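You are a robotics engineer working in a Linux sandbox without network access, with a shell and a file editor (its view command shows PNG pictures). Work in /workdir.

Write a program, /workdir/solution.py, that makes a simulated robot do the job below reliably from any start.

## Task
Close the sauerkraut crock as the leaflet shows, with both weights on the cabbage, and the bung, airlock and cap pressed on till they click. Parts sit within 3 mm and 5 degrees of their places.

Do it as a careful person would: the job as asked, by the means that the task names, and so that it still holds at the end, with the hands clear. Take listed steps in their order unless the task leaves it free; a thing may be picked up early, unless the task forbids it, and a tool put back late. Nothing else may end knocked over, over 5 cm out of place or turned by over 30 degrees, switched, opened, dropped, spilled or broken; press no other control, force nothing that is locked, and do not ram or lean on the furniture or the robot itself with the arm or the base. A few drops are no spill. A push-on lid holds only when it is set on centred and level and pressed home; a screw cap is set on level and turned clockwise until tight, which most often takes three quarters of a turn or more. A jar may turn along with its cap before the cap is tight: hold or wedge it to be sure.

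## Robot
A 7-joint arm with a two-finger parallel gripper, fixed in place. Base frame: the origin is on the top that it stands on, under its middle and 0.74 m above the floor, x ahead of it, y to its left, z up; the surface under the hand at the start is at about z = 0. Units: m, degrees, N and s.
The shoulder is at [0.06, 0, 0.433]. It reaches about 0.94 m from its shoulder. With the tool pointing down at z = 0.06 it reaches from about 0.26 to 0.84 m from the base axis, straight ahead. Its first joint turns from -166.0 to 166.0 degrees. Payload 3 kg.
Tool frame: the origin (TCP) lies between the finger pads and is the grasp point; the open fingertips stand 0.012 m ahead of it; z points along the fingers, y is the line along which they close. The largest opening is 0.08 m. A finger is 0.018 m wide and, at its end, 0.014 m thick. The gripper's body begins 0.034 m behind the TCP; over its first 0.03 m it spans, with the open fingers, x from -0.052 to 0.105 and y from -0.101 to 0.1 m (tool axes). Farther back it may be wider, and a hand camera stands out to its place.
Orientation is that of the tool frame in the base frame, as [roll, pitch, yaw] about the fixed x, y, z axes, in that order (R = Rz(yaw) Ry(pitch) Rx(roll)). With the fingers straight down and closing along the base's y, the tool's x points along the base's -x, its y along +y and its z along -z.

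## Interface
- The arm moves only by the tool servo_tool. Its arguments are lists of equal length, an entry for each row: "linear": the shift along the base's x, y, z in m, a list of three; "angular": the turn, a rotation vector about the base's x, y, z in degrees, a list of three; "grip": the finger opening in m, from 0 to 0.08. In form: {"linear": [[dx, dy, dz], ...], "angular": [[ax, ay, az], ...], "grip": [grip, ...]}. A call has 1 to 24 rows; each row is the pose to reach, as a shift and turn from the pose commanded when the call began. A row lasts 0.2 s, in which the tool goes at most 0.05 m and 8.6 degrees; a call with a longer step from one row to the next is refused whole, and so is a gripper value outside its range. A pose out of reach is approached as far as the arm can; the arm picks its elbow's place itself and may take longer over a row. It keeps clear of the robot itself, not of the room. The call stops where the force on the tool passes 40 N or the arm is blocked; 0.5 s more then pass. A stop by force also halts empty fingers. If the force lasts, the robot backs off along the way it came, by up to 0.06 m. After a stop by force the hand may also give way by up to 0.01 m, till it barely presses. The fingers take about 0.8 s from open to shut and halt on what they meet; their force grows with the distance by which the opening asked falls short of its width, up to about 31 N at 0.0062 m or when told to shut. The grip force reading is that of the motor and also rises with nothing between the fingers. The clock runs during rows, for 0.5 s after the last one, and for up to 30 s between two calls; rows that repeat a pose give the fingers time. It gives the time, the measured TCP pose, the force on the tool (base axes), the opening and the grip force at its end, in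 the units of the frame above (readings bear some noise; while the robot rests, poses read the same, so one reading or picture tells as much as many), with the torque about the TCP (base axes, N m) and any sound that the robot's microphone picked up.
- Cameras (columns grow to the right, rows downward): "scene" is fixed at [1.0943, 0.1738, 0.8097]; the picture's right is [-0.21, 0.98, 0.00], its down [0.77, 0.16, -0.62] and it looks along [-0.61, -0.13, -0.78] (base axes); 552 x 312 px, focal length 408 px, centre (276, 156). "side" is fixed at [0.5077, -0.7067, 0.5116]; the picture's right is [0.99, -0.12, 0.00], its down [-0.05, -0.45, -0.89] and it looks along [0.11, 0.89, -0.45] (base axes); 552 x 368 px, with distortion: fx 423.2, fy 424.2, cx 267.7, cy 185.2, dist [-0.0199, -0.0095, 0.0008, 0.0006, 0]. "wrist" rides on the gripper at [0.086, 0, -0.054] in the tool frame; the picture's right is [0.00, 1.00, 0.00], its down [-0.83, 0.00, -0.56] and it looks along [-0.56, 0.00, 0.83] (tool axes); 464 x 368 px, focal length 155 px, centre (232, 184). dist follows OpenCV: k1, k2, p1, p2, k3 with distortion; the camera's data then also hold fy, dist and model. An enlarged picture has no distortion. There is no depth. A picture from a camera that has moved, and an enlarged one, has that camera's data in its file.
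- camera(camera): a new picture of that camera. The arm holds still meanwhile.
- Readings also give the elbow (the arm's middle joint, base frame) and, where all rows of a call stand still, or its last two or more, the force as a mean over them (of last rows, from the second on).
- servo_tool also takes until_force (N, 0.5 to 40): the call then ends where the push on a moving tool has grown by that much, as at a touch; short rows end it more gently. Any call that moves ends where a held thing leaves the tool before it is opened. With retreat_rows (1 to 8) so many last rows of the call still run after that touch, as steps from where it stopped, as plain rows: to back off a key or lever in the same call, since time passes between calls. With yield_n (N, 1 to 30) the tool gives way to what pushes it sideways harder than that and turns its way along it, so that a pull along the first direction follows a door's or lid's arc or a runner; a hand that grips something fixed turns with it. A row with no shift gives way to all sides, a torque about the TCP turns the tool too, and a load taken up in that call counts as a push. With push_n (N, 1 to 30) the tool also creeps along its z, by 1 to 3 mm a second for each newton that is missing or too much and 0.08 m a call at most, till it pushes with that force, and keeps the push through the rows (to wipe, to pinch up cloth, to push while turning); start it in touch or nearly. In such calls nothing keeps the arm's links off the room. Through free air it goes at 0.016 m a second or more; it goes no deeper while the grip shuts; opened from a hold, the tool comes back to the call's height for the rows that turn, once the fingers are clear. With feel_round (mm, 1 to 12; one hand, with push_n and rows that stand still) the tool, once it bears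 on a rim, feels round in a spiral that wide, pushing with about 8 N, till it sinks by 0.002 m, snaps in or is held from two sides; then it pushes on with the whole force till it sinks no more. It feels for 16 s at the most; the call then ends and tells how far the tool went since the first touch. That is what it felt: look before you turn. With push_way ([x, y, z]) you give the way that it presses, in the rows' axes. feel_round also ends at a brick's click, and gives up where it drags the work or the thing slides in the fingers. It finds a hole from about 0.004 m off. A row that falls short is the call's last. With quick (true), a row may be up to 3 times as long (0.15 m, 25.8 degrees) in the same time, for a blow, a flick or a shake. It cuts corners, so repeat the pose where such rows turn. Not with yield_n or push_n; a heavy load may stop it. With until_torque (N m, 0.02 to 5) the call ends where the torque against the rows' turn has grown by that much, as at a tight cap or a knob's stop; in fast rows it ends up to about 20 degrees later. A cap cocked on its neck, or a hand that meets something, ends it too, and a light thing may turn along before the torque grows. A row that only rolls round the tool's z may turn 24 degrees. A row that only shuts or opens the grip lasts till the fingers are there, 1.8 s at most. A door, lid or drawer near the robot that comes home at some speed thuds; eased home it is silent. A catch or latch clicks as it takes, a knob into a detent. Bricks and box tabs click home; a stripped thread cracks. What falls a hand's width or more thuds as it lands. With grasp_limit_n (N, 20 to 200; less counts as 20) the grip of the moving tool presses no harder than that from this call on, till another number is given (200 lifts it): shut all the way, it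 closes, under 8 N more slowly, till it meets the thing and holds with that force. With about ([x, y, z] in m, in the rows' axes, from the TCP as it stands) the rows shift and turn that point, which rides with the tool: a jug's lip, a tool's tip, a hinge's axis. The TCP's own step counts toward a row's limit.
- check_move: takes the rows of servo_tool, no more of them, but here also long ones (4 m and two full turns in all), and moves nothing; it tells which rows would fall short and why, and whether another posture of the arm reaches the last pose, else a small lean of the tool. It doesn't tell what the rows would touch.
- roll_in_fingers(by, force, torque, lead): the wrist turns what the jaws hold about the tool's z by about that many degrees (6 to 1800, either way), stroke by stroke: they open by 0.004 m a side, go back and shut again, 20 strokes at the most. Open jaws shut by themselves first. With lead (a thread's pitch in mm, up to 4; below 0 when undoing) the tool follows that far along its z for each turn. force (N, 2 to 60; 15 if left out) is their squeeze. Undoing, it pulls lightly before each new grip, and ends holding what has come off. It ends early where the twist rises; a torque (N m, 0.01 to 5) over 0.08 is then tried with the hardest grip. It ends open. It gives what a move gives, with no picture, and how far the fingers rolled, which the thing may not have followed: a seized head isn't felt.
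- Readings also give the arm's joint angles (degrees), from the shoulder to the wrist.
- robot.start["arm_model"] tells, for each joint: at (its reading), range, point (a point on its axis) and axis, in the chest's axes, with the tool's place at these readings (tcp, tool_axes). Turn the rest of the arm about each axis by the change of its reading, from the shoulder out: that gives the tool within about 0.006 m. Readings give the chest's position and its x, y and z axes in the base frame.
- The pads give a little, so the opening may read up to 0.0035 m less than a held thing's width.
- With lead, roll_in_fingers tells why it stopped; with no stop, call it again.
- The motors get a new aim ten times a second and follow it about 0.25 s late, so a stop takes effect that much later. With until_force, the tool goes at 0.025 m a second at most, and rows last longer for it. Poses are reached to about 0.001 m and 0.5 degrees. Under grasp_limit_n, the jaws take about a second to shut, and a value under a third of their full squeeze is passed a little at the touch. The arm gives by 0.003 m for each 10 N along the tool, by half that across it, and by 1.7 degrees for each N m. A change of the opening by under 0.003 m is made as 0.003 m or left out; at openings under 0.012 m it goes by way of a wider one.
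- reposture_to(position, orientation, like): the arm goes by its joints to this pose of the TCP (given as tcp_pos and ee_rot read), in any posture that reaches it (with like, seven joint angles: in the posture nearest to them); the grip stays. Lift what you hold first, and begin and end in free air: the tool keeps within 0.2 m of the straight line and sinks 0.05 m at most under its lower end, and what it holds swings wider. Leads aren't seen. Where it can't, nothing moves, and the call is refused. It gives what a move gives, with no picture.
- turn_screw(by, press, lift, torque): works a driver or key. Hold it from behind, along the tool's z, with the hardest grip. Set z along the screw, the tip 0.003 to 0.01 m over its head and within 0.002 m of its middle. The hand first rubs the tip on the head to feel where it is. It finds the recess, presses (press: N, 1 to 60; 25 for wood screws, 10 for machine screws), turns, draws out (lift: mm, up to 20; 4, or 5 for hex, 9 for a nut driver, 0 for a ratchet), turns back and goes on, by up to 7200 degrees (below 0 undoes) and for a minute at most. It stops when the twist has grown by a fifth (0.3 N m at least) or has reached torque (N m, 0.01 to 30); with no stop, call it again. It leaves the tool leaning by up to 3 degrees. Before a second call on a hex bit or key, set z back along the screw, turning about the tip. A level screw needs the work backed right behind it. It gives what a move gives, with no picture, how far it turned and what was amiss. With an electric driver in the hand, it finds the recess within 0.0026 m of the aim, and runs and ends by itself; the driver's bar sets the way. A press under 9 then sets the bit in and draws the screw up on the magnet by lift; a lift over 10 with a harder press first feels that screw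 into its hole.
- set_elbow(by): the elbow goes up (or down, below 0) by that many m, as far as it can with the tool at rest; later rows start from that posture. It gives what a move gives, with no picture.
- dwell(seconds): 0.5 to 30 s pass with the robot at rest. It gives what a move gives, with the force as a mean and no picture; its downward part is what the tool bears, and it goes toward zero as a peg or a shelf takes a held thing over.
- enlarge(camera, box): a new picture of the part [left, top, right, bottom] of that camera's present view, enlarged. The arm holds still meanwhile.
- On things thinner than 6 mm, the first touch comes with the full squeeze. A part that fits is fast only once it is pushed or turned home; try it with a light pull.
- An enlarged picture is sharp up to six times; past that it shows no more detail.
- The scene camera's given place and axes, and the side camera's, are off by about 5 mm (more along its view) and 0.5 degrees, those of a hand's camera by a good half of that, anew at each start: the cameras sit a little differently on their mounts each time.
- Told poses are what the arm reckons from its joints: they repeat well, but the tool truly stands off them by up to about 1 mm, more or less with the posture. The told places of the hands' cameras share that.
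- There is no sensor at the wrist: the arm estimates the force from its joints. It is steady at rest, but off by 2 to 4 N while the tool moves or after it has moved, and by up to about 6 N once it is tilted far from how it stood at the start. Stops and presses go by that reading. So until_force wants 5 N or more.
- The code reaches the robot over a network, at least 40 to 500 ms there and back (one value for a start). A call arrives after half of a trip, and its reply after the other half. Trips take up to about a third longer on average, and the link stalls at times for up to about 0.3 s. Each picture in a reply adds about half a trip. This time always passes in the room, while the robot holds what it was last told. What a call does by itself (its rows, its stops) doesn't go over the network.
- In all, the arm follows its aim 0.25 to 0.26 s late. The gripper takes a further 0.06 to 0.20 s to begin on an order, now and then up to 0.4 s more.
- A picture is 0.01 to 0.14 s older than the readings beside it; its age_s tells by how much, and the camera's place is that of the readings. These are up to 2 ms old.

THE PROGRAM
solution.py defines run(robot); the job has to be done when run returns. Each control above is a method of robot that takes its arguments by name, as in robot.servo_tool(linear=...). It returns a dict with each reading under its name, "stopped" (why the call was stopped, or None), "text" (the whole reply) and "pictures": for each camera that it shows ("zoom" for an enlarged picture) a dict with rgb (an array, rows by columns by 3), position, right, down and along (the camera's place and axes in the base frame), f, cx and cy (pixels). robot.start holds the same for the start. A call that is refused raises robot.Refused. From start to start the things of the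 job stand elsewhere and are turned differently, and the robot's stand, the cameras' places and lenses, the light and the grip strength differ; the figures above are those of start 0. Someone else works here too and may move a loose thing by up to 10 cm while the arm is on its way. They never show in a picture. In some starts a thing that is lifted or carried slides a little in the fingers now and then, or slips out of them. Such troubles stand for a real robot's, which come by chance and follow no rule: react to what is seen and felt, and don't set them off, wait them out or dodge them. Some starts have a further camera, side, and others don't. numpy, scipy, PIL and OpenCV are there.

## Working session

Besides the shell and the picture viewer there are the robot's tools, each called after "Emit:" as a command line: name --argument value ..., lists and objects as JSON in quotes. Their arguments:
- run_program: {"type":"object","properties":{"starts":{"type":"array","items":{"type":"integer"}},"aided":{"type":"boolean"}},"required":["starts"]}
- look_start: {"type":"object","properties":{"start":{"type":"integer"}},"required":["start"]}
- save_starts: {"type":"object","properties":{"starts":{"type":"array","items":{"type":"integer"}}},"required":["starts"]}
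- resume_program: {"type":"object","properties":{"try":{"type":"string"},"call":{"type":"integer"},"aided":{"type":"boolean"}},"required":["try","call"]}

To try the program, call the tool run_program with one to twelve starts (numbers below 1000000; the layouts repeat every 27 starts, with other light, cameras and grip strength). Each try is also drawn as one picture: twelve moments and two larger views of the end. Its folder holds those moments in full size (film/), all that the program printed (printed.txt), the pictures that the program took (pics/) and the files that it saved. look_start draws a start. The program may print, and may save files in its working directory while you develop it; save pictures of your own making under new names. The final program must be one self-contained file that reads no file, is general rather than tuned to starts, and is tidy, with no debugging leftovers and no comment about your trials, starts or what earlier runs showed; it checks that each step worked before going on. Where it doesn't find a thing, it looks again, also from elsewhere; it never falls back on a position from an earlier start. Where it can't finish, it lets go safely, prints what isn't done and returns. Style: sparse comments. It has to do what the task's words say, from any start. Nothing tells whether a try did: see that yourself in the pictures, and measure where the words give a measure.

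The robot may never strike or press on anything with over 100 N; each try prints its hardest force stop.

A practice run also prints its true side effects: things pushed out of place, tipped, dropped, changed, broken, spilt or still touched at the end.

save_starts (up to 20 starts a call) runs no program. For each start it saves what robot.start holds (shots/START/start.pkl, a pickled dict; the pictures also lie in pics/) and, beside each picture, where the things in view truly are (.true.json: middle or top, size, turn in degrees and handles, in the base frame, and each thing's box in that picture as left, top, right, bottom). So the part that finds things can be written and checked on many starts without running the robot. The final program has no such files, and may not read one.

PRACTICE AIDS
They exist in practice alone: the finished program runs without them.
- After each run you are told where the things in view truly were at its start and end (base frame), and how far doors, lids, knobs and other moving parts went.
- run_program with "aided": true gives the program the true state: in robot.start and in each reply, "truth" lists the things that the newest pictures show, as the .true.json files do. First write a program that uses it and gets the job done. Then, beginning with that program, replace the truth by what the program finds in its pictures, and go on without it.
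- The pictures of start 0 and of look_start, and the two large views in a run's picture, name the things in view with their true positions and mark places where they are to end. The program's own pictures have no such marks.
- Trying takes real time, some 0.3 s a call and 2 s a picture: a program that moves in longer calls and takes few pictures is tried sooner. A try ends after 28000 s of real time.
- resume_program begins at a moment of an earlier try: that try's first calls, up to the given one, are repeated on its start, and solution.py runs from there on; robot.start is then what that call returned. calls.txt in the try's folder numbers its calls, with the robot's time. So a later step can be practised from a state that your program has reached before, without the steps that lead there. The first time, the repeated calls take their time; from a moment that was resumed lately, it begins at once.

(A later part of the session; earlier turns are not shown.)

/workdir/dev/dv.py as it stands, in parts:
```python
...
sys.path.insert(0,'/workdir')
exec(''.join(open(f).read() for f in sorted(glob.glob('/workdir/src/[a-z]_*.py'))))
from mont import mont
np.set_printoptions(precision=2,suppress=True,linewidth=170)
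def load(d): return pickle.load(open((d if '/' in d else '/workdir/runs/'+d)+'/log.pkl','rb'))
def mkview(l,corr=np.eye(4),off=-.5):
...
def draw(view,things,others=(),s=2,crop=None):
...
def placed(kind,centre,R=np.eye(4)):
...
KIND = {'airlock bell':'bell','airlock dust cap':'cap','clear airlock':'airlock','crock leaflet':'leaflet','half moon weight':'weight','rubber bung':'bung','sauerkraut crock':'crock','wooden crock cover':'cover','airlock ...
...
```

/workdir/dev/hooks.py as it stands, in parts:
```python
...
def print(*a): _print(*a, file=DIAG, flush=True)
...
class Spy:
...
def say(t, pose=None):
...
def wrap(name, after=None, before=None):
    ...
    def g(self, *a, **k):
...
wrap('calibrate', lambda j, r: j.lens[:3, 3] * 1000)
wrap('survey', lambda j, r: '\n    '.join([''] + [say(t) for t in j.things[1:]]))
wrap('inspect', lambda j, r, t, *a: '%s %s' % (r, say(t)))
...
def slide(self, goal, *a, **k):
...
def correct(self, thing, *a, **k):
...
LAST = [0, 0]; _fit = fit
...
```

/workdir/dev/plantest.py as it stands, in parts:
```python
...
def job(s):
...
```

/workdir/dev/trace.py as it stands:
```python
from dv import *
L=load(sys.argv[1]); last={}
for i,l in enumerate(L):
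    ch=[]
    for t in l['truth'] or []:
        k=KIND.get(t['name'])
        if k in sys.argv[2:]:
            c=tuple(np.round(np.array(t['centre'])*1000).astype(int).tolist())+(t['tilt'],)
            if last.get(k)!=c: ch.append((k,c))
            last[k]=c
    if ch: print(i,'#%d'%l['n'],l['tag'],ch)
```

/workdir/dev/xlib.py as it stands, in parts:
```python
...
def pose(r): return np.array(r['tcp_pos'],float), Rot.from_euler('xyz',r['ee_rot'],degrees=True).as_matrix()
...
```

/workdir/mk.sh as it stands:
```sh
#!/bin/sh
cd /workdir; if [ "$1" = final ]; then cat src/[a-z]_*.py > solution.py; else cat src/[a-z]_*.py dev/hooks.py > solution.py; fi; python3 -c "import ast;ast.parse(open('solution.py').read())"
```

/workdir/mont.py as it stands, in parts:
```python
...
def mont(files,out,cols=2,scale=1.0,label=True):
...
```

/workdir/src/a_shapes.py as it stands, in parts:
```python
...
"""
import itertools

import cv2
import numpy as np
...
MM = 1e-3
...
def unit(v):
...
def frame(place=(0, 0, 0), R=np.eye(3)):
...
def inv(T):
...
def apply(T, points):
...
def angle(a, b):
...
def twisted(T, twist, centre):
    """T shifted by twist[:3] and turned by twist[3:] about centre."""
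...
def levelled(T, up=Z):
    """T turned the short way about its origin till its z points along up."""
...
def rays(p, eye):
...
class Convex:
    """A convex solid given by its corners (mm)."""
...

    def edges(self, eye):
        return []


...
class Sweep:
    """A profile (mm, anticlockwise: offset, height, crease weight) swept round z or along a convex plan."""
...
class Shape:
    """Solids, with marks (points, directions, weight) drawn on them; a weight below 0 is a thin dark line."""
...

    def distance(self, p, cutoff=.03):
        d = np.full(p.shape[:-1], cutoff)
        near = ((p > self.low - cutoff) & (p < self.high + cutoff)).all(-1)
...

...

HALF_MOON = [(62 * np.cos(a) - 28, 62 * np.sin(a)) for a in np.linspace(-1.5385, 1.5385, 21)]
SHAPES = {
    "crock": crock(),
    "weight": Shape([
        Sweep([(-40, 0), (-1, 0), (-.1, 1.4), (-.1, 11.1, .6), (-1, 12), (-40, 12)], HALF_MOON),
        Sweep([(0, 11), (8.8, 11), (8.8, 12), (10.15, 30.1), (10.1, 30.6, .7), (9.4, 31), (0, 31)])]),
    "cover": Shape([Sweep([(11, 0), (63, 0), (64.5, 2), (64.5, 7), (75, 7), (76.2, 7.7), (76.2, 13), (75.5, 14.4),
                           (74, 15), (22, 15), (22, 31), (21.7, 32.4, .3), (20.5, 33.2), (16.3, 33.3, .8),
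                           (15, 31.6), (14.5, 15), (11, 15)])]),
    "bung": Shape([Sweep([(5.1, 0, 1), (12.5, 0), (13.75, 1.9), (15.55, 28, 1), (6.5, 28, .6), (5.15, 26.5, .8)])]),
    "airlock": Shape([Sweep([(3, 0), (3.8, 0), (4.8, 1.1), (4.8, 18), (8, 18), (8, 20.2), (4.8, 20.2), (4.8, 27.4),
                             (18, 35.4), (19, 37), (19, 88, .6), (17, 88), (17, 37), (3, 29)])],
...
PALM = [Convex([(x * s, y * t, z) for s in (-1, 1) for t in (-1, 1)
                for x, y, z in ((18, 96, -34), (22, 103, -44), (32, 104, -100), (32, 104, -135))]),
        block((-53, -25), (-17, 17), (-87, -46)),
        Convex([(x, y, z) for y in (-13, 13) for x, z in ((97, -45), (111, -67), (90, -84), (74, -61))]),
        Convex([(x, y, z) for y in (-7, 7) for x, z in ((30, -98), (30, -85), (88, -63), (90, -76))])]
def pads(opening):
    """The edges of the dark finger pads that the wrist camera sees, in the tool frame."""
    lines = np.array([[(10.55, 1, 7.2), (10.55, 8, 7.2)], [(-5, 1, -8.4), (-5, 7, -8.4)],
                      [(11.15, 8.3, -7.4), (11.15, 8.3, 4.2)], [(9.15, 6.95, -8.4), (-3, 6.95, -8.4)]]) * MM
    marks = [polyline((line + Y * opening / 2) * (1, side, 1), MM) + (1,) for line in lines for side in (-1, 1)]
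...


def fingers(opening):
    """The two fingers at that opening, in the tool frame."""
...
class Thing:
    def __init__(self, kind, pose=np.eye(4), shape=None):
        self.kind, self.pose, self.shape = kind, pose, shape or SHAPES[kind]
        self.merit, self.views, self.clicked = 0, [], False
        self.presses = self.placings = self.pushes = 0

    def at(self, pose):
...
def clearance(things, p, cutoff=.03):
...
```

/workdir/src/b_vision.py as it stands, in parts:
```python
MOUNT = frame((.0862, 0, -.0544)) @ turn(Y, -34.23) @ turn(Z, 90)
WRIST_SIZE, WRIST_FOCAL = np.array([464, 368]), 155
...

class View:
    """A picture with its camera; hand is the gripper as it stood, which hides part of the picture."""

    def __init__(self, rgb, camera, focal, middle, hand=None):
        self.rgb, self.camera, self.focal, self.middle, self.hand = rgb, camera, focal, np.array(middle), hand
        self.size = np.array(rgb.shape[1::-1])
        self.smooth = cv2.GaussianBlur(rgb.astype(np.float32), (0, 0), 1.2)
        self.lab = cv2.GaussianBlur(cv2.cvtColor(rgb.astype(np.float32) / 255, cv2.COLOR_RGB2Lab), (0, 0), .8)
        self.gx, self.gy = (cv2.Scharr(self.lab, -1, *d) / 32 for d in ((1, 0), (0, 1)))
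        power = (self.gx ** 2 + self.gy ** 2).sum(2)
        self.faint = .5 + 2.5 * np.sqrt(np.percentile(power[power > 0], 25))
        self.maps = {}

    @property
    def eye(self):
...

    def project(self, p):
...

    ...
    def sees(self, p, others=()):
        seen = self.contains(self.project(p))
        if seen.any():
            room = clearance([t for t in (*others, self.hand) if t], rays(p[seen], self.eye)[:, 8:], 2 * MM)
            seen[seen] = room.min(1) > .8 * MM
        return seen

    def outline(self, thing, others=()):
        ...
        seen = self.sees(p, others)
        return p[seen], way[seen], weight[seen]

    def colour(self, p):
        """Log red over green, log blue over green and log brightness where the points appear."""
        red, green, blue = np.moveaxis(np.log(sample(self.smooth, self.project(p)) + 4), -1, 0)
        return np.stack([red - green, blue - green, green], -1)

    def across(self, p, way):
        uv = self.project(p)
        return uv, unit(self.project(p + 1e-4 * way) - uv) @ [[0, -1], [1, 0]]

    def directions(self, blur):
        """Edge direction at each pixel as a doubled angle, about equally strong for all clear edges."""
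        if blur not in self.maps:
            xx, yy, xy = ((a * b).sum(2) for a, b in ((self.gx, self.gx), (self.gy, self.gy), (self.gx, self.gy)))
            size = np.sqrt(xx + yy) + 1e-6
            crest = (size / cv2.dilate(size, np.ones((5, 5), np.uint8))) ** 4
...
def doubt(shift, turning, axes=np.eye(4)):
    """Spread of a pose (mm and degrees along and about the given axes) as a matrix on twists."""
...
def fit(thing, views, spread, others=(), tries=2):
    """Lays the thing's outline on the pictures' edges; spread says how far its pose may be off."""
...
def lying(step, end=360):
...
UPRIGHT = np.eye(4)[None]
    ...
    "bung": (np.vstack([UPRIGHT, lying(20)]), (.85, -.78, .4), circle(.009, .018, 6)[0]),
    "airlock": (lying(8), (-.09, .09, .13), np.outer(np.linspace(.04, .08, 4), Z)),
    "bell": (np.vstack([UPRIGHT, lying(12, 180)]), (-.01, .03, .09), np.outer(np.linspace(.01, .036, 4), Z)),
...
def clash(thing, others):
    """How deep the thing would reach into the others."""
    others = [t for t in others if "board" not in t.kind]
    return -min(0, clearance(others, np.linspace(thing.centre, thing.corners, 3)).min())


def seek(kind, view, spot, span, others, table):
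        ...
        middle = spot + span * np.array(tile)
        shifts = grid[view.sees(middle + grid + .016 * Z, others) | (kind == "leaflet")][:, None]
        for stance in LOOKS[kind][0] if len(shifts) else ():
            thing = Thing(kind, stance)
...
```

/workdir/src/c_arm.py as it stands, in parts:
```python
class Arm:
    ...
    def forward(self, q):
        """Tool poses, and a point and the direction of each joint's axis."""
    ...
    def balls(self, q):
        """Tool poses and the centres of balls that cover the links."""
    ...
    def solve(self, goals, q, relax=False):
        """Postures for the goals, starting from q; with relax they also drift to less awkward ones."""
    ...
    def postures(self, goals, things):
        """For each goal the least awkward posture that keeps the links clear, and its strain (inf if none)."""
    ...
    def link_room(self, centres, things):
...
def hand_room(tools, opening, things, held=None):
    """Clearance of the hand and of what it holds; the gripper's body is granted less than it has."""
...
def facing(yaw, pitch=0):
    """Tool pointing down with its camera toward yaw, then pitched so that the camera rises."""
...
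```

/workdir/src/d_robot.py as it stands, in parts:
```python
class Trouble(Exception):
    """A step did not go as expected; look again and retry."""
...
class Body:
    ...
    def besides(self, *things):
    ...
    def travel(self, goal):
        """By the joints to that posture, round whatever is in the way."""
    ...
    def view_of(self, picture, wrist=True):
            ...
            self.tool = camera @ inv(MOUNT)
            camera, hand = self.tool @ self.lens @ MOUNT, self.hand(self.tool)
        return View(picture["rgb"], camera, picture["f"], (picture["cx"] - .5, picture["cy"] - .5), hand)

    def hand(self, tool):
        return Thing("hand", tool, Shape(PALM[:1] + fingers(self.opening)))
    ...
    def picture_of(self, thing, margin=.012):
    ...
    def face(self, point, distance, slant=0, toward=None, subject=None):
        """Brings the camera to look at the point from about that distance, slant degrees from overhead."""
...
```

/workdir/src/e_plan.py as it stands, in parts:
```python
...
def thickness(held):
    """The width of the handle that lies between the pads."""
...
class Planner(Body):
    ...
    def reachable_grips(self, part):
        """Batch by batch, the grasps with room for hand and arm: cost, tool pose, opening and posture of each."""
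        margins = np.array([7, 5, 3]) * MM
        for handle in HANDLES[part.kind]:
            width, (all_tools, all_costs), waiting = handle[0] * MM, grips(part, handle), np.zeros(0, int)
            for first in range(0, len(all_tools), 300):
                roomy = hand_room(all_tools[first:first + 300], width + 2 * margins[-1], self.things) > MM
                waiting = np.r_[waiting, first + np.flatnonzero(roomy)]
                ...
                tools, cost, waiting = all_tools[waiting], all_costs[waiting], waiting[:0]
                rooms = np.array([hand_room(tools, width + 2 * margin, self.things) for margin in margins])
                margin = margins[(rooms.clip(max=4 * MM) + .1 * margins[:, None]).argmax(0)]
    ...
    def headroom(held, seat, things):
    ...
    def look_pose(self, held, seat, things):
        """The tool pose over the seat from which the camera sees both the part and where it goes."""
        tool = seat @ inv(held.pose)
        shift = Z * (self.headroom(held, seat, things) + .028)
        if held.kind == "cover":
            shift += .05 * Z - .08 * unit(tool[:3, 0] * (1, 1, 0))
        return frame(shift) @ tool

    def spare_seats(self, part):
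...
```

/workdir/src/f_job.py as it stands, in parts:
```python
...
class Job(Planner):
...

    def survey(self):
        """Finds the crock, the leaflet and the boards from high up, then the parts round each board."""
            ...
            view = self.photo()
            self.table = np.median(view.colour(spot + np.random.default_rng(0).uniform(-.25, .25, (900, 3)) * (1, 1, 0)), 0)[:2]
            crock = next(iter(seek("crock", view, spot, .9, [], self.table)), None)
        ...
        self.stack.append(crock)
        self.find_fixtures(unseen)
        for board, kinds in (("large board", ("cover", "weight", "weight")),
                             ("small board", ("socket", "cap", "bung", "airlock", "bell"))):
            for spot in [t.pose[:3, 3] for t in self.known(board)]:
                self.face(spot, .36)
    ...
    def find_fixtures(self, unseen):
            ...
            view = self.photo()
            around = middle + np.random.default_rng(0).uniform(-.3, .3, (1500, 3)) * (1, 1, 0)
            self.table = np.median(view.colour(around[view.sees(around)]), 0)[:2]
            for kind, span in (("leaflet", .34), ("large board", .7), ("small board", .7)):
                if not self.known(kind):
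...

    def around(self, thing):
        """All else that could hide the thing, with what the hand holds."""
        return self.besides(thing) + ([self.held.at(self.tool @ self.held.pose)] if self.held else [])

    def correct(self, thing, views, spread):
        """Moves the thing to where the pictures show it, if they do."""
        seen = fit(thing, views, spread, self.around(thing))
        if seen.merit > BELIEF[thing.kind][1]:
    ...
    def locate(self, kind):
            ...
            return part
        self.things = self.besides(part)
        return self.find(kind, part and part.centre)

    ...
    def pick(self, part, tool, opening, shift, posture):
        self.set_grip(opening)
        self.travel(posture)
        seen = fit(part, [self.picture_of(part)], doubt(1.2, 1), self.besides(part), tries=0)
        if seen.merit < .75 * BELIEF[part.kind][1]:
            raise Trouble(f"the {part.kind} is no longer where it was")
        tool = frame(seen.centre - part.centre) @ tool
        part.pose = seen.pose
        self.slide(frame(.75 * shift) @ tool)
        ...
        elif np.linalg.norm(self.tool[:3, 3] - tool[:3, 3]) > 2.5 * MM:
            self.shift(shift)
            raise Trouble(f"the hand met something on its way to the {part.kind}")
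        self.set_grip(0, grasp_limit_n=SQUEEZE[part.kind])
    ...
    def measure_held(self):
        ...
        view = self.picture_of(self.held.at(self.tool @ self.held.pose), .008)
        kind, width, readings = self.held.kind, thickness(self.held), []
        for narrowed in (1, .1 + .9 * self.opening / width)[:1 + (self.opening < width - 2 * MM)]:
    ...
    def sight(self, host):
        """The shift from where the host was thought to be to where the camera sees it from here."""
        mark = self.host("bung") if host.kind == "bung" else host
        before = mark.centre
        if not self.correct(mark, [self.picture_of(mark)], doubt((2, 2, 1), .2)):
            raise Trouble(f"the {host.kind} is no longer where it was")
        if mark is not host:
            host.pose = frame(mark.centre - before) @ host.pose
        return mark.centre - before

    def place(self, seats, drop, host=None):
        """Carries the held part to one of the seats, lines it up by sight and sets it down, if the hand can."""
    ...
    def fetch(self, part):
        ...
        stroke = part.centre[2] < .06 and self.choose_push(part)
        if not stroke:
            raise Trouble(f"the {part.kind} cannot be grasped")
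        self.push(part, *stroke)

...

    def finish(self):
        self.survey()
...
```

```bash
cd /workdir && sed -n 14,62p runs/012_start4/diag.txt | grep -v "slide dev\|servo_tool\|choose_grip\|pick:" | cut -c1-140; cd dev; python3 trace.py 012_start4 crock
```

```text
    bell c[310.1 203.9  28.6] az-0 tilt1.3 m0.95 err[ 2.1 -1.1 -0.4] tilt0 [36s]
  #23 p12 inspect: True crock c[303.  400.8  57.9] az84 tilt0.1 m0.77 err[ 2.  -0.2 -0.1] tilt0 [3s]
  #30 p14 inspect: True weight c[213.  547.   24.2] az86 tilt0.0 m0.71 err[2.  0.  0.2] tilt0 [6s]
  #30 p14 misfit: [147.5 -63.7   0.    1.9] [0s]
  #39 p16 measure_held: o[ 1.   0.2 28.7] axis[  0.1  -0.2 -89.8] m0.64  err[ 0.6 -0.1  0.7] tilt0 [1s]
  #42 p17 measure_held: o[ 1.1  0.2 28.7] axis[  0.1  -0.2 -89.8] m0.62  err[ 0.6 -0.3  0.6] tilt0 [1s]
     correct crock True [-0.7 -0.6  0.4] m0.81
  #50 p18 lower: let go at [0.2 0.4 0. ] from seat [0s]
  #55 p20 inspect: True weight c[306.5 431.7  87.2] az84 tilt0.1 m0.80 err[ 1.5 -1.3 -0.8] tilt0 [8s]
     correct crock True [ 0.4  0.1 -0.5] m0.79
  #55 p20 misfit: [ 0.7 -0.6  0.1  0.1] [1s]
  #60 p22 inspect: True weight c[241.5 645.3  23.5] az90 tilt0.1 m0.79 err[ 1.5 -0.7 -0.5] tilt0 [5s]
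  #60 p22 misfit: [282.9 -64.3   0.1 174.3] [0s]
  #70 p24 measure_held: o[-0.2 -0.4 28. ] axis[  0.4   0.5 -89.4] m0.69  err[ 0.7 -0.5  0.3] tilt0 [1s]
  #74 p25 measure_held: o[-0.3 -0.3 28.1] axis[  0.2   0.3 -89.6] m0.69  err[0.  0.2 0.3] tilt1 [1s]
     correct crock True [-0.8  1.2  0.3] m0.67
  #82 p26 lower: let go at [0.7 0.6 0. ] from seat [0s]
  #88 p28 inspect: True weight c[300.1 370.5  87.2] az-96 tilt0.1 m0.78 err[ 1.1  0.5 -0.8] tilt0 [8s]
     correct crock True [ 0.2  0.3 -0.6] m0.73
  #88 p28 misfit: [ 1.1 -0.3  0.1  0.4] [1s]
  #93 p30 inspect: True cover c[387.6 600.9  24.4] az-0 tilt0.1 m0.81 err[-0.4  0.9 -0.6] tilt0 [8s]
  #93 p30 misfit: [ 216.6 -100.3    0.1    0. ] [0s]
  #102 p32 measure_held: o[ 0.9 -0.1 32.1] axis[  0.3   0.1 -89.6] m0.81  err[ 0.8 -0.2 -0.2] tilt0 [1s]
  #104 p33 measure_held: o[ 0.7 -0.2 32.1] axis[  0.3   0.1 -89.7] m0.79  err[1.  0.2 0.1] tilt0 [1s]
     correct crock True [ 0.6 -0.5 -0. ] m0.91
  #111 p34 lower: let go at [0.3 0.2 0. ] from seat [0s]
  #118 p36 inspect: True cover c[304.4 402.  123.9] az-6 tilt0.2 m0.78 err[ 1.4  1.  -1.1] tilt0 [8s]
     correct crock True [-0.   0.9  0.3] m0.63
  #118 p36 misfit: [ 1.5 -1.   0.2  0. ] [1s]
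0 #4 calibrate [('crock', (301, 401, 58, 0))]
```

```bash
cd /workdir/dev && export OMP_NUM_THREADS=1 && cat > ba.py <<'E'
from dv import *
for r in sys.argv[1:]:
    L=load(r); rows=[]
    ids=[i for i,l in enumerate(L) if 'fit' in l and l['fit'][2]>.55 and l['fit'][0] in ('crock','cover','bung','weight','airlock','bell','cap') and l['tag'] in('inspect','place','pick','press','measure_held','','follow_crock')]
    A=[];b=[]
    for i in ids:
        l=L[i]; k,pose,m=l['fit']; v=mkview(l,inv(MOUNT)@l['lens']@MOUNT)
        T=[t for t in l['truth'] if KIND.get(t['name'])==k]
        if not T or k in('weight',): continue
        t=Thing(k,pose); tr=min(T,key=lambda u:np.linalg.norm(u['centre']-t.centre))
        if tr['tilt']>1 or np.linalg.norm(tr['centre']-t.centre)>.004: continue
        t=placed(k,tr['centre'],frame(R=levelled(pose)[:3,:3]))
        f=fit(t,[v],doubt(3,.05),tries=0)
        if f.merit<.5: continue
        tool=v.hand.pose; e=tool[:3,:3].T@(f.centre-t.centre); p=apply(inv(tool),t.top)[0]
        ray=unit(p-MOUNT[:3,3]); P=np.eye(3)-.7*np.outer(ray,ray)
        A.append(P@np.c_[np.eye(3),-np.cross(np.eye(3),p).T*-1,tool[:3,:3].T]); b.append(P@e)
    A=np.vstack(A);b=np.concatenate(b)
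    x=np.linalg.lstsq(A,b,rcond=None)[0]; A0=A[:,6:]; x0=np.linalg.lstsq(A0,b,rcond=None)[0]
    print(r,len(b)//3,'shift',x[:3]*1000,'rot',np.degrees(x[3:6]),'base',x[6:]*1000,'rms %.2f -> base only %.2f -> %.2f'%(1000*b.std(),1000*(b-A0@x0).std(),1000*(b-A@x).std()),flush=True)
E
(python3 ba.py 010_start0 010_start2 010_start6 012_start1 &  python3 ba.py 012_start4 012_start10 012_start11 012_start15 012_start7; wait)
```

```text
012_start4 43 shift [-0.58 -0.18 -0.31] rot [ 0.22 -0.22 -0.21] base [ 0.2  -0.05  0.02] rms 0.33 -> base only 0.41 -> 0.26
010_start0 43 shift [-0.79  0.04 -0.28] rot [0.13 0.1  0.24] base [0.13 0.28 0.23] rms 0.43 -> base only 0.36 -> 0.26
012_start10 44 shift [-0.61  0.18  0.33] rot [ 0.03  0.25 -0.12] base [ 0.37 -0.95  0.5 ] rms 0.61 -> base only 0.33 -> 0.30
010_start2 47 shift [-0.86 -0.04 -0.2 ] rot [-0.15  0.22  0.13] base [-0.28  0.23 -0.19] rms 0.49 -> base only 0.38 -> 0.31
012_start11 36 shift [-0.89 -0.19 -0.07] rot [-0.1   0.16 -0.22] base [-0.22  0.48  0.39] rms 0.52 -> base only 0.37 -> 0.28
010_start6 46 shift [-0.63 -0.18 -0.02] rot [0.14 0.22 0.14] base [-0.57 -0.08 -0.14] rms 0.45 -> base only 0.36 -> 0.31
012_start15 28 shift [-0.22 -0.14 -0.62] rot [-0.4  -0.33  0.39] base [ 0.74 -0.1   0.09] rms 0.55 -> base only 0.46 -> 0.28
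012_start1 28 shift [-0.9   0.13 -0.47] rot [-0.27  0.39 -0.33] base [-0.18 -0.23 -0.04] rms 0.58 -> base only 0.46 -> 0.31
012_start7 31 shift [-0.52  0.28 -0.57] rot [ 0.1  -0.34 -0.26] base [ 0.33 -0.28  0.13] rms 0.50 -> base only 0.48 -> 0.25
```

```bash
cd /workdir && cp -r src src_v1 && python3 - <<'E'
import re
def sub(f,a,b,n=1):
    s=open('src/'+f).read(); assert s.count(a)>=1,(f,a); assert n!=1 or s.count(a)==1,(f,a,s.count(a)); open('src/'+f,'w').write(s.replace(a,b))
A,B,C,D,E,F='a_shapes.py','b_vision.py','c_arm.py','d_robot.py','e_plan.py','f_job.py'
sub(A,'''    lines = np.array([[(10.55, 1, 7.2), (10.55, 8, 7.2)], [(-5, 1, -8.4), (-5, 7, -8.4)],
                      [(11.15, 8.3, -7.4), (11.15, 8.3, 4.2)], [(9.15, 6.95, -8.4), (-3, 6.95, -8.4)]]) * MM''',
'''    lines = np.array([[(11.1, 1, 7.4), (11.1, 8, 7.4)], [(-4.4, 1, -8.2), (-4.4, 7, -8.2)],
                      [(11.7, 8.3, -7.2), (11.7, 8.3, 4.4)], [(9.7, 6.95, -8.2), (-2.4, 6.95, -8.2)]]) * MM''')
sub(A,"self.merit, self.views, self.clicked = 0, [], False","self.merit, self.views, self.bumps, self.clicked = 0, [], [], False")
sub(A,'''    def distance(self, p, cutoff=.03):
        return self.shape.distance((p - self''','''    def hull(self):
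        return Thing(self.kind, self.pose, Shape([Convex(self.shape.corners / MM)]))

    def distance(self, p, cutoff=.03):
        return self.shape.distance((p - self''')
sub(B,'''class View:
    """A picture with its camera; hand is the gripper as it stood, which hides part of the picture."""

    def __init__(self, rgb, camera, focal, middle, hand=None):
        self.rgb, self.camera, self.focal, self.middle, self.hand = rgb, camera, focal, np.array(middle), hand
        self.size = np.array(rgb.shape[1::-1])
        self.smooth = cv2.GaussianBlur(rgb.astype(np.float32), (0, 0), 1.2)
        self.lab = cv2.GaussianBlur(cv2.cvtColor(rgb.astype(np.float32) / 255, cv2.COLOR_RGB2Lab), (0, 0), .8)
        self.gx, self.gy = (cv2.Scharr(self.lab, -1, *d) / 32 for d in ((1, 0), (0, 1)))
        power = (self.gx ** 2 + self.gy ** 2).sum(2)
        self.faint = .5 + 2.5 * np.sqrt(np.percentile(power[power > 0], 25))
        self.maps = {}
''','''class Sight:
    """What the camera would see from a pose; hand is the gripper as it stands, which hides part of that."""

    def __init__(self, camera, hand, focal=WRIST_FOCAL, middle=WRIST_SIZE / 2, size=WRIST_SIZE):
        self.camera, self.hand, self.focal, self.middle, self.size = camera, hand, focal, middle, size
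''')
sub(B,'''        return p[seen], way[seen], weight[seen]

    def colour''','''        return p[seen], way[seen], weight[seen]


class View(Sight):
    """A picture that was taken."""

    def __init__(self, rgb, camera, focal, middle, hand=None):
        super().__init__(camera, hand, focal, np.array(middle), np.array(rgb.shape[1::-1]))
        self.smooth = cv2.GaussianBlur(rgb.astype(np.float32), (0, 0), 1.2)
        self.lab = cv2.GaussianBlur(cv2.cvtColor(rgb.astype(np.float32) / 255, cv2.COLOR_RGB2Lab), (0, 0), .8)
        self.gx, self.gy = (cv2.Scharr(self.lab, -1, *d) / 32 for d in ((1, 0), (0, 1)))
        power = (self.gx ** 2 + self.gy ** 2).sum(2)
        self.faint = .5 + 2.5 * np.sqrt(np.percentile(power[power > 0], 25))
        self.maps = {}

    def colour''')
sub(B,'''    def across(self, p, way):''','''    def ground(self, spot):
        """The tint that most of the table round the spot has."""
        p = spot + np.random.default_rng(0).uniform(-.28, .28, (1500, 3)) * (1, 1, 0)
        return np.median(self.colour(p[self.sees(p)]), 0)[:2]

    def across(self, p, way):''')
sub(B,'''    others = [t for t in others if "board" not in t.kind]
    return -min''','''    if "board" in thing.kind and thing.pose[2, 3] > 4 * MM:
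        return np.inf
    others = [t for t in others if "board" not in t.kind]
    return -min''')
sub(B,'''        shifts = grid[view.sees(middle + grid + .016 * Z, others) | (kind == "leaflet")][:, None]
''','''        free = view.sees(middle + grid + .016 * Z, others) | (kind == "leaflet")
        if "board" in kind:
            free &= clearance(others, middle + grid + 4 * MM * Z) > 0
        shifts = grid[free][:, None]
''')
sub(B,'''"airlock": (lying(8), (-.09''','''"airlock": (np.vstack([UPRIGHT, lying(8)]), (-.09''')
sub(B,'''    if "board" in thing.kind and thing.pose[2, 3] > 4 * MM:
        return np.inf
''','')
sub(D,'''    def hand(self, tool):''','''    def cargo(self, tool):
        """What the hand holds, as a list of solids that nothing shows through."""
        return [self.held.at(tool @ self.held.pose).hull()] if self.held else []

    def hand(self, tool):''')
# planner
sub(E,'''        margins = np.array([7, 5, 3]) * MM
''','''        margins, things = np.array([7, 5, 3]) * MM, self.things + part.bumps
''')
sub(E,"width + 2 * margins[-1], self.things) > MM","width + 2 * margins[-1], things) > MM")
sub(E,"hand_room(tools, width + 2 * margin, self.things) for","hand_room(tools, width + 2 * margin, things) for")
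sub(E,'''        """The tool pose over the seat from which the camera sees both the part and where it goes."""
        tool = seat @ inv(held.pose)
        shift = Z * (self.headroom(held, seat, things) + .028)
        if held.kind == "cover":
            shift += .05 * Z - .08 * unit(tool[:3, 0] * (1, 1, 0))
        return frame(shift) @ tool
''','''        """The tool pose that holds the part well clear above the seat."""
        return frame(Z * (self.headroom(held, seat, things) + .028)) @ seat @ inv(held.pose)

    def vantage(self, thing):
        """The nearest tool pose from which enough of the thing shows past the hand and what it holds."""
        ahead = unit(np.cross(self.tool[:3, 1], Z))
        shifts = [by * ahead + up * Z for by in np.arange(-10, 11) * .012 for up in (0, .02, .04, .06)]
        shifts = np.array(sorted(shifts, key=np.linalg.norm))
        tools = frame(shifts) @ self.tool
        q, usable = self.arm.solve(tools, np.tile(self.joints, (len(tools), 1)))
        usable &= self.arm.link_room(self.arm.balls(q)[1], self.things) > 8 * MM
        usable &= hand_room(np.linspace(self.tool, tools, 5)[1:], self.opening, self.things, self.held).min(0) > 6 * MM
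        best, most = self.tool, 0
        for tool in tools[usable]:
            _, way, weight = Sight(tool @ MOUNT, self.hand(tool)).outline(thing, self.besides(thing) + self.cargo(tool))
            shown = np.linalg.eigvalsh(way[:, :2].T * np.abs(weight) @ way[:, :2])[0]
            if shown > 1.15 * most:
                best, most = tool, shown
            if most > 22:
                break
        return best
''')
sub(F,'''        return self.besides(thing) + ([self.held.at(self.tool @ self.held.pose)] if self.held else [])''','''        return self.besides(thing) + self.cargo(self.tool)''')
sub(F,'''        """The shift from where the host was thought to be to where the camera sees it from here."""
        mark = self.host("bung") if host.kind == "bung" else host
        before = mark.centre
        if not self.correct(mark, [self.picture_of(mark)], doubt((2, 2, 1), .2)):
            raise Trouble(f"the {host.kind} is no longer where it was")
        if mark is not host:
            host.pose = frame(mark.centre - before) @ host.pose
        return mark.centre - before
''','''        """The shift from where the host was thought to be to where the camera sees it from here."""
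        before = host.centre
        if self.slide(self.vantage(host), .02):
            raise Trouble(self.reply["stopped"])
        if not self.correct(host, [self.picture_of(host)], doubt((2, 2, .6), .2)):
            raise Trouble(f"the {host.kind} is no longer where it was")
        return host.centre - before
''')
sub(F,'''        self.travel(posture)
        for _ in range(4):
            self.measure_held()
            if host:
                seat = frame(self.sight(host)) @ seat
''','''        self.travel(posture)
        if host:
            seat = frame(self.sight(host)) @ seat
        for _ in range(4):
            self.measure_held()
''')
sub(F,'''    def survey(self):''','''    def calibrate_tilt(self):
        """Turns the hand half round above the crock; the crock seems to move as far as the camera is tilted."""
        crock, depth, seen = self.stack[0], .16, []
        q, strain = self.arm.postures(frame(crock.top + depth * Z) @ facing(np.arange(0, 360, 90)), self.things)
        if not np.isfinite(strain.min()):
            return
        for roll in sorted((-np.pi / 2, np.pi / 2), key=lambda roll: abs(roll - self.joints[6])):
            self.travel(np.r_[q[strain.argmin(), :6], roll])
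            seen.append(fit(crock, [self.picture_of(crock)], doubt((3, 3, .5), (.1, .1, 2)), self.besides(crock)))
        error = (seen[1].top - seen[0].top) / 2 @ self.tool[:3, :3]
        if min(t.merit for t in seen) > BELIEF["crock"][1] and np.linalg.norm(error) < 2.5 * MM:
            self.lens = twisted(self.lens, np.r_[0, 0, 0, np.cross(error, Z) / depth], 0 * Z)

    def survey(self):''')
sub(F,"self.table = np.median(view.colour(spot + np.random.default_rng(0).uniform(-.25, .25, (900, 3)) * (1, 1, 0)), 0)[:2]","self.table = view.ground(spot)")
sub(F,'''            around = middle + np.random.default_rng(0).uniform(-.3, .3, (1500, 3)) * (1, 1, 0)
            self.table = np.median(view.colour(around[view.sees(around)]), 0)[:2]
''','''            self.table = view.ground(middle)
''')
sub(F,'''        self.find_fixtures(unseen)
''','''        self.find_fixtures(unseen)
        self.calibrate_tilt()
        self.inspect(crock)
''')
sub(F,'''            self.shift(shift)
            raise Trouble(f"the hand met''','''            part.bumps = part.bumps[-2:] + [Thing("bump", self.tool @ frame(3 * MM * Z), Shape(fingers(opening)[::2]))]
            self.shift(shift)
            raise Trouble(f"the hand met''')
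sub(F,'''        self.things = self.besides(part)
        self.carried, self.held''','''        self.things, part.bumps = self.besides(part), []
        self.carried, self.held''')
sub(F,'''        if not stroke:
''','''        if not stroke:
            part.bumps = []
''')
s=open('src/'+F).read(); i=s.index('    def finish(self):')
s=s[:i]+'''    def assemble(self):
        troubles, shaken = 0, False
        for _ in range(70):
            try:
                if shaken:
                    shaken = False
                    self.recover()
                self.step()
            except Trouble as trouble:
                troubles, shaken = troubles + 1, True
                if troubles > 14:
                    raise
                print(f"Trying again: {trouble}.")
            if len(self.stack) > len(ORDER):
                return

    def withdraw(self):
        """Sets down whatever the hand still holds, on a board or else where it is, and moves the hand clear."""
        with suppress(Trouble):
            if self.held:
                self.deliver(None)
        if self.held:
            self.shift(-self.tool[2, 3] * Z, .004, until_force=6)
            self.let_go(thickness(self.held) + 8 * MM)
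        with suppress(Trouble):
            if self.stack:
                self.face(self.stack[0].top, .5)

    def finish(self):
        try:
            self.survey()
            self.assemble()
        except Trouble as trouble:
            print(f"Giving up: {trouble}.")
        self.withdraw()
        undone = [f"the {kind} is not in its place" for kind in ORDER[max(0, len(self.stack) - 1):]]
        undone += [f"the {t.kind} was not heard to click" for t in self.stack if t.kind in PRESSED and not t.clicked]
        print(f"Not done: {'; '.join(undone)}." if undone else "The crock is closed.")


def run(robot):
    Job(robot).finish()
'''
open('src/'+F,'w').write(s)
sub(A,"import itertools\n","import itertools\nfrom contextlib import suppress\n")
E
python3 - <<'E'
s=open('/workdir/dev/hooks.py').read()
s=s.replace("wrap('survey'","wrap('calibrate_tilt', lambda j, r: Rot.from_matrix(j.lens[:3, :3]).as_rotvec(degrees=True) * 100)\nwrap('vantage', lambda j, r, t: (r - j.tool)[:3, 3] * 1000)\nwrap('survey'")
open('/workdir/dev/hooks.py','w').write(s)
s=open('/workdir/dev/dv.py').read()
s=s.replace("def load(d)","_vi=View.__init__\ndef _init(s,rgb,*a): _vi(s,rgb,*a); s.rgb=rgb\nView.__init__=_init\ndef load(d)")
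open('/workdir/dev/dv.py','w').write(s)
E
cd dev && export OMP_NUM_THREADS=1 && cat > vant.py <<'E'
from plantest import *
for s in [int(a) for a in sys.argv[1:]]:
    j=job(s); print('== start',s, np.degrees([j.arm.low[6],j.arm.high[6]]))
    for k in ORDER:
        part=[t for t in j.known(k) if t not in j.stack][0]
        seats,drop=j.seats(k),SEATS[k][2]*MM; g=j.choose_grip(part,seats,drop)
        if g:
            held=part.at(inv(g[0])@part.pose); c,seat,h,q=j.choose_place(held,seats,drop,part)
            j.things.remove(part); j.held=held; j.joints=q; j.tool=j.arm.forward(q[None])[0][0]; j.opening=thickness(held); t0=time.time()
            v=j.vantage(j.host(k)); _, way, weight = Sight(v @ MOUNT, j.hand(v)).outline(j.host(k), j.besides(j.host(k)) + j.cargo(v))
            print('  ',k,'beta %.0f'%angle(j.tool[:3,2],-Z),(v-j.tool)[:3,3]*1000,'shown %.0f'%np.linalg.eigvalsh(way[:, :2].T * np.abs(weight) @ way[:, :2])[0],'%.1fs'%(time.time()-t0))
            j.held=None; j.things.append(part)
        part.pose=j.seats(k)[0]; j.stack.append(part)
E
python3 vant.py 11 15
```

```text
== start 11 [-209.  119.]
   weight beta 0 [0. 0. 0.] shown 80 0.1s
   weight beta 0 [0. 0. 0.] shown 63 0.1s
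   cover beta 0 [ 0.08 24.    0.  ] shown 25 0.3s
   airlock beta 90 [ 0.  0. 20.] shown 7 0.5s
   bell beta 100 [-8.14 22.58  0.  ] shown 31 0.1s
   cap beta 0 [0. 0. 0.] shown 47 0.1s
== start 15 [-209.  119.]
   weight beta 0 [0. 0. 0.] shown 72 0.1s
   weight beta 0 [0. 0. 0.] shown 80 0.1s
   cover beta 0 [10.41  5.96  0.  ] shown 30 0.1s
   bung beta 65 [0. 0. 0.] shown 44 0.1s
   airlock beta 90 [ 0.04 12.   60.  ] shown 3 0.4s
   bell beta 65 [ -6.04 -10.37   0.  ] shown 24 0.1s
   cap beta 0 [0. 0. 0.] shown 45 0.1s
```

```bash
cd /workdir && cat > dev/ed.py <<'E'
A,B,C,D,E,F='a_shapes.py','b_vision.py','c_arm.py','d_robot.py','e_plan.py','f_job.py'
def sub(f,a,b):
    s=open('/workdir/src/'+f).read(); assert s.count(a)==1,(f,a,s.count(a)); open('/workdir/src/'+f,'w').write(s.replace(a,b))
E
cd dev && export OMP_NUM_THREADS=1 && python3 - <<'E'
from ed import *
sub(F,'''        before = host.centre
        if self.slide(self.vantage(host), .02):
            raise Trouble(self.reply["stopped"])
        if not self.correct(host, [self.picture_of(host)], doubt((2, 2, .6), .2)):
            raise Trouble(f"the {host.kind} is no longer where it was")
        return host.centre - before
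''','''        mark = self.host("bung") if host.kind == "bung" else host
        before = mark.centre
        if self.slide(self.vantage(mark), .02):
            raise Trouble(self.reply["stopped"])
        if not self.correct(mark, [self.picture_of(mark)], doubt((2, 2, .6), .2)):
            raise Trouble(f"the {host.kind} is no longer where it was")
        if mark is not host:
            host.pose = frame(mark.centre - before) @ host.pose
        return mark.centre - before
''')
sub(F,"sorted((-np.pi / 2, np.pi / 2), key","sorted(np.radians([-135, 45]), key")
s=open('vant.py').read().replace("j.host(k)","j.host('bung' if k=='airlock' else k)"); open('vant.py','w').write(s)
E
(python3 vant.py 11 15 7 | grep airlock & python3 vant.py 0 4 10 | grep airlock; wait)
python3 - <<'E'
from dv import *
for r,ids in (('012_start7',[52,55,66]),('012_start15',[113,116,127]),('012_start11',[56]),('012_start10',[53])):
    L=load(r); S=pickle.load(open('/workdir/runs/'+r+'/states.pkl','rb'))
    for i in ids:
        l=L[i]
        if 'fit' not in l or l['fit'][0]!='cover': i+=1; l=L[i]
        v=mkview(l,inv(MOUNT)@l['lens']@MOUNT)
        held=Thing(*L[i-1]['fit'][:2]).hull()
        th=[Thing(k,p) for k,p,_ in S[4]['things']]; cov=[t for t in th if t.kind=='cover'][0]
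        oth=[t for t in th if t.kind in('bung','crock')]+[held]
        f=fit(cov,[v],doubt((2,2,.6),.2),oth); _,way,w=v.outline(f,oth)
        print(r,i,held.kind,'%.2f'%f.merit,(f.centre-cov.centre)*1000,np.linalg.eigvalsh(way[:, :2].T * np.abs(w) @ way[:, :2]))
E
```

```text
   airlock beta 90 [ 0.  0. 60.] shown 17 0.6s
   airlock beta 90 [ -0.04 -12.     0.  ] shown 9 0.4s
   airlock beta 85 [ -8.16 -22.57   0.  ] shown 23 0.1s
012_start7 52 airlock 0.22 [-0.1   0.12 -0.01] [ 8.59 38.51]
012_start7 55 airlock 0.38 [ 0.62  0.03 -0.04] [ 8.56 39.34]
012_start7 66 airlock 0.54 [-1.12  0.68 -0.  ] [13.96 25.44]
012_start15 113 airlock 0.38 [-0.38  0.81  0.  ] [ 5.44 14.46]
012_start15 116 airlock 0.24 [ 0.05  0.04 -0.  ] [ 3.51 12.79]
012_start15 127 airlock 0.29 [-0.15  0.45  0.  ] [ 6.  15.2]
012_start11 57 airlock 0.67 [-0.13  0.45 -0.06] [32.61 49.39]
012_start10 54 airlock 0.70 [-0.71 -0.3  -0.09] [33.22 50.88]Traceback (most recent call last):
  File "/workdir/dev/vant.py", line 3, in <module>
    j=job(s); print('== start',s, np.degrees([j.arm.low[6],j.arm.high[6]]))
  File "/workdir/dev/plantest.py", line 5, in job
    j=Job(r); j.things=[Thing(k,p) for k,p in pickle.load(open(f'/workdir/dev/world_{s}.pkl','rb'))]
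                                                          ~~~~^^^^^^^^^^^^^^^^^^^^^^^^^^^^^^^^^^^^
FileNotFoundError: [Errno 2] No such file or directory: '/workdir/dev/world_0.pkl'
```

```bash
cd /workdir/dev && export OMP_NUM_THREADS=1 && python3 - <<'E'
from dv import *
ims=[]
for r,ids in (('012_start7',[52,55,66]),('012_start15',[113,116,127])):
    L=load(r); S=pickle.load(open('/workdir/runs/'+r+'/states.pkl','rb'))
    for i in ids:
        l=L[i]
        if 'fit' not in l or l['fit'][0]!='cover': i+=1; l=L[i]
        v=mkview(l,inv(MOUNT)@l['lens']@MOUNT)
        held=Thing(*L[i-1]['fit'][:2]).hull()
        th=[Thing(k,p) for k,p,_ in S[4]['things']]; cov=[t for t in th if t.kind=='cover'][0]
        oth=[t for t in th if t.kind in('bung','crock')]+[held]
        f=fit(cov,[v],doubt((2,2,.6),.2),oth); print(cov.centre*1000,[t['centre'] for t in l['truth'] if 'cover' in t['name']])
        im=draw(v,[f],oth,s=1)
        for so in v.hand.shape.solids[1:]+held.shape.solids:
            P=v.project(apply(v.hand.pose if so not in held.shape.solids else held.pose,so.corners)); cv2.polylines(im,[cv2.convexHull(P.astype(np.int32))],True,(0,255,255),1)
        ims.append(im)
mont(ims,'/workdir/pics/m.png',3)
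E
```

```text
[239.87 455.91 125.79] [[0.239, 0.456, 0.125]]
[239.87 455.91 125.79] [[0.239, 0.456, 0.125]]
[239.87 455.91 125.79] [[0.239, 0.456, 0.125]]
[300.46 458.62 125.43] [[0.299, 0.458, 0.125]]
[300.46 458.62 125.43] [[0.299, 0.458, 0.125]]
[300.46 458.62 125.43] [[0.299, 0.458, 0.125]]
```

View /workdir/pics/m.png

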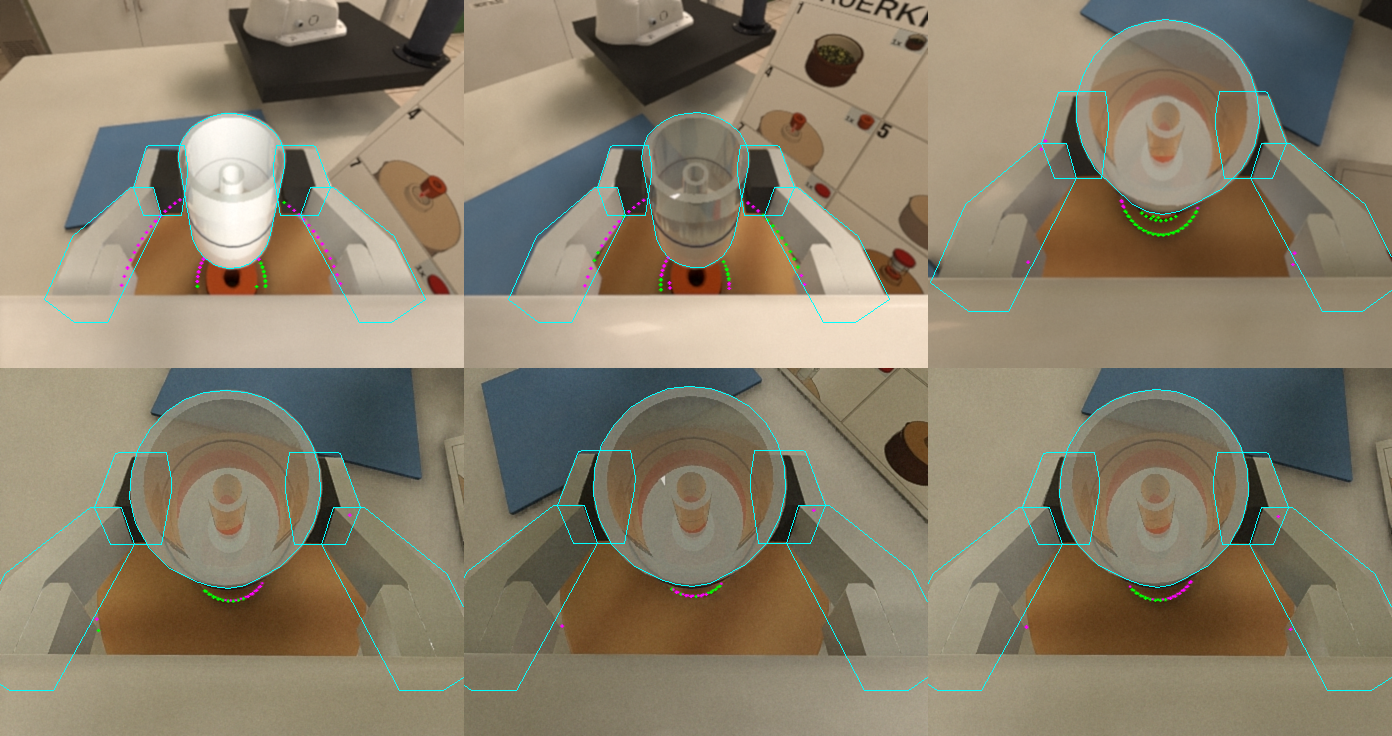

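```bash
cd /workdir/dev && export OMP_NUM_THREADS=1 && python3 - <<'E'
from ed import *
sub(A,'''    def edges(self, eye):
        return []
''','''    def hides(self, p, eye):
        """Whether the solid, taken a millimetre larger, lies between the points and the eye."""
        a, b = (q @ self.planes[:, :3].T + self.planes[:, 3] - MM for q in (p, eye))
        share = a / np.where(a == b, 1e-12, a - b)
        return np.where(a >= b, share, 0).max(-1).clip(.02) < np.where(a < b, share, 1).min(-1)

    def edges(self, eye):
        return []
''')
sub(A,'''    def hull(self):
        return Thing(self.kind, self.pose, Shape([Convex(self.shape.corners / MM)]))

''','')
sub(A,'''HALF_MOON = [''','''COVER = [(11, 0), (63, 0), (64.5, 2), (64.5, 7), (75, 7), (76.2, 7.7), (76.2, 13), (75.5, 14.4), (74, 15), (22, 15),
         (22, 31), (21.7, 32.4, .3), (20.5, 33.2), (16.3, 33.3, .8), (15, 31.6), (14.5, 15), (11, 15)]
BUNG = [(5.1, 0, 1), (12.5, 0), (13.75, 1.9), (15.55, 28, 1), (6.5, 28, .6), (5.15, 26.5, .8)]
HALF_MOON = [''')
sub(A,'''    "cover": Shape([Sweep([(11, 0), (63, 0), (64.5, 2), (64.5, 7), (75, 7), (76.2, 7.7), (76.2, 13), (75.5, 14.4),
                           (74, 15), (22, 15), (22, 31), (21.7, 32.4, .3), (20.5, 33.2), (16.3, 33.3, .8),
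                           (15, 31.6), (14.5, 15), (11, 15)])]),
    "bung": Shape([Sweep([(5.1, 0, 1), (12.5, 0), (13.75, 1.9), (15.55, 28, 1), (6.5, 28, .6), (5.15, 26.5, .8)])]),
''','''    "cover": Shape([Sweep(COVER)]),
    "bung": Shape([Sweep(BUNG)]),
    "bung in cover": Shape([Sweep(BUNG), Sweep([(r, z - 15.3, *crease) for r, z, *crease in COVER])]),
''')
sub(B,'''        if seen.any():
            room = clearance([t for t in (*others, self.hand) if t], rays(p[seen], self.eye)[:, 8:], 2 * MM)
            seen[seen] = room.min(1) > .8 * MM
''','''        if self.hand:
            ends = [apply(inv(self.hand.pose), q) for q in (p, self.eye)]
            seen &= ~np.any([solid.hides(*ends) for solid in self.hand.shape.solids], 0)
        if seen.any():
            seen[seen] = clearance(others, rays(p[seen], self.eye)[:, 8:], 2 * MM).min(1) > .8 * MM
''')
sub(D,'''    def cargo(self, tool):
        """What the hand holds, as a list of solids that nothing shows through."""
        return [self.held.at(tool @ self.held.pose).hull()] if self.held else []

    def hand(self, tool):
        return Thing("hand", tool, Shape(PALM[:1] + fingers(self.opening)))
''','''    def hand(self, loaded=True):
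        """All that rides with the camera and blocks its view."""
        load = [Convex(self.held.corners / MM)] if self.held and loaded else []
        return Thing("hand", self.tool, Shape(PALM[:1] + fingers(self.opening) + load))
''')
sub(D,"self.hand(self.tool)\n","self.hand()\n")
sub(E,"def vantage(self, thing):","def vantage(self, thing, others):")
sub(E,"        best, most = self.tool, 0\n","        hand, best, most = self.hand(), self.tool, 0\n")
sub(E,"Sight(tool @ MOUNT, self.hand(tool)).outline(thing, self.besides(thing) + self.cargo(tool))","Sight(tool @ MOUNT, hand.at(tool)).outline(thing, others)")
sub(E,"if most > 22:","if most > 25:")
sub(F,'''    def around(self, thing):
        """All else that could hide the thing, with what the hand holds."""
        return self.besides(thing) + self.cargo(self.tool)

''','')
s=open('/workdir/src/'+F).read().replace('self.around(','self.besides('); open('/workdir/src/'+F,'w').write(s)
sub(F,'''        kind, width, readings = self.held.kind''','''        view.hand = self.hand(loaded=False)
        kind, width, readings = self.held.kind''')
i=s.index('        mark = self.host("bung")'); j=s.index('    def place(')
sub(F,s[i:j],'''        group = [host, self.host("bung")] if host.kind == "bung" else [host]
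        mark = Thing(host.kind, host.pose, SHAPES["bung in cover" if host.kind == "bung" else host.kind])
        others = self.besides(*group)
        if self.slide(self.vantage(mark, others), .02):
            raise Trouble(self.reply["stopped"])
        seen = fit(mark, [self.picture_of(mark)], doubt((2, 2, .6), .2), others)
        found = seen.merit > BELIEF[host.kind][1]
        if not found and self.attempts < 2:
            raise Trouble(f"the {host.kind} is not seen where it was")
        shift = found * (seen.top - mark.top)
        for thing in group:
            thing.pose = frame(shift) @ thing.pose
        return shift

''')
s=open('hooks.py').read().replace("wrap('vantage', lambda j, r, t: (r - j.tool)[:3, 3] * 1000)","wrap('vantage', lambda j, r, *a: (r - j.tool)[:3, 3] * 1000)\nwrap('sight', lambda j, r, t: '%s m%.2f %s' % (r * 1000, LAST[0], say(t).split('m0.')[-1]))"); open('hooks.py','w').write(s)
E
cat > vant.py <<'E'
from plantest import *
for s in [int(a) for a in sys.argv[1:]]:
    j=job(s); print('== start',s)
    for k in ORDER:
        part=[t for t in j.known(k) if t not in j.stack][0]
        seats,drop=j.seats(k),SEATS[k][2]*MM; g=j.choose_grip(part,seats,drop)
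        if g:
            held=part.at(inv(g[0])@part.pose); c,seat,h,q=j.choose_place(held,seats,drop,part)
            j.things.remove(part); j.held=held; j.joints=q; j.tool=j.arm.forward(q[None])[0][0]; j.opening=thickness(held); t0=time.time()
            host=j.host(k); group = [host, j.host("bung")] if host.kind == "bung" else [host]
            mark = Thing(host.kind, host.pose, SHAPES["bung in cover" if host.kind == "bung" else host.kind]); others=j.besides(*group)
            v=j.vantage(mark,others); _, way, weight = Sight(v @ MOUNT, j.hand().at(v)).outline(mark,others)
            print('  ',k,'beta %.0f'%angle(j.tool[:3,2],-Z),(v-j.tool)[:3,3]*1000,'shown %.0f'%np.linalg.eigvalsh(way[:, :2].T * np.abs(weight) @ way[:, :2])[0],'%.1fs'%(time.time()-t0))
            j.held=None; j.things.append(part)
        part.pose=j.seats(k)[0]; j.stack.append(part)
E
(python3 vant.py 11 15  & python3 vant.py 7 4 10 | grep airlock; wait)
```

```text
   airlock beta 85 [ -4.08 -11.29  20.  ] shown 28 0.1s
   airlock beta 80 [ 6.89  9.82 60.  ] shown 30 0.4s
   airlock beta 85 [0. 0. 0.] shown 35 0.1s
== start 11
   weight beta 0 [0. 0. 0.] shown 80 0.1s
   weight beta 0 [0. 0. 0.] shown 62 0.1s
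   cover beta 0 [ 0.08 24.    0.  ] shown 25 0.2s
   airlock beta 90 [-11.6   -3.06  20.  ] shown 8 0.6s
   bell beta 100 [-12.22  33.86   0.  ] shown 27 0.1s
   cap beta 0 [0. 0. 0.] shown 46 0.1s
== start 15
   weight beta 0 [0. 0. 0.] shown 72 0.1s
   weight beta 0 [0. 0. 0.] shown 80 0.1s
   cover beta 0 [10.41  5.96  0.  ] shown 30 0.1s
   bung beta 65 [0. 0. 0.] shown 40 0.1s
   airlock beta 90 [ -0.04 -12.     0.  ] shown 8 0.4s
   bell beta 65 [-18.11 -31.11   0.  ] shown 25 0.1s
   cap beta 0 [0. 0. 0.] shown 45 0.1s
```

```bash
cd /workdir && ./mk.sh
```

```text
(no output)
```

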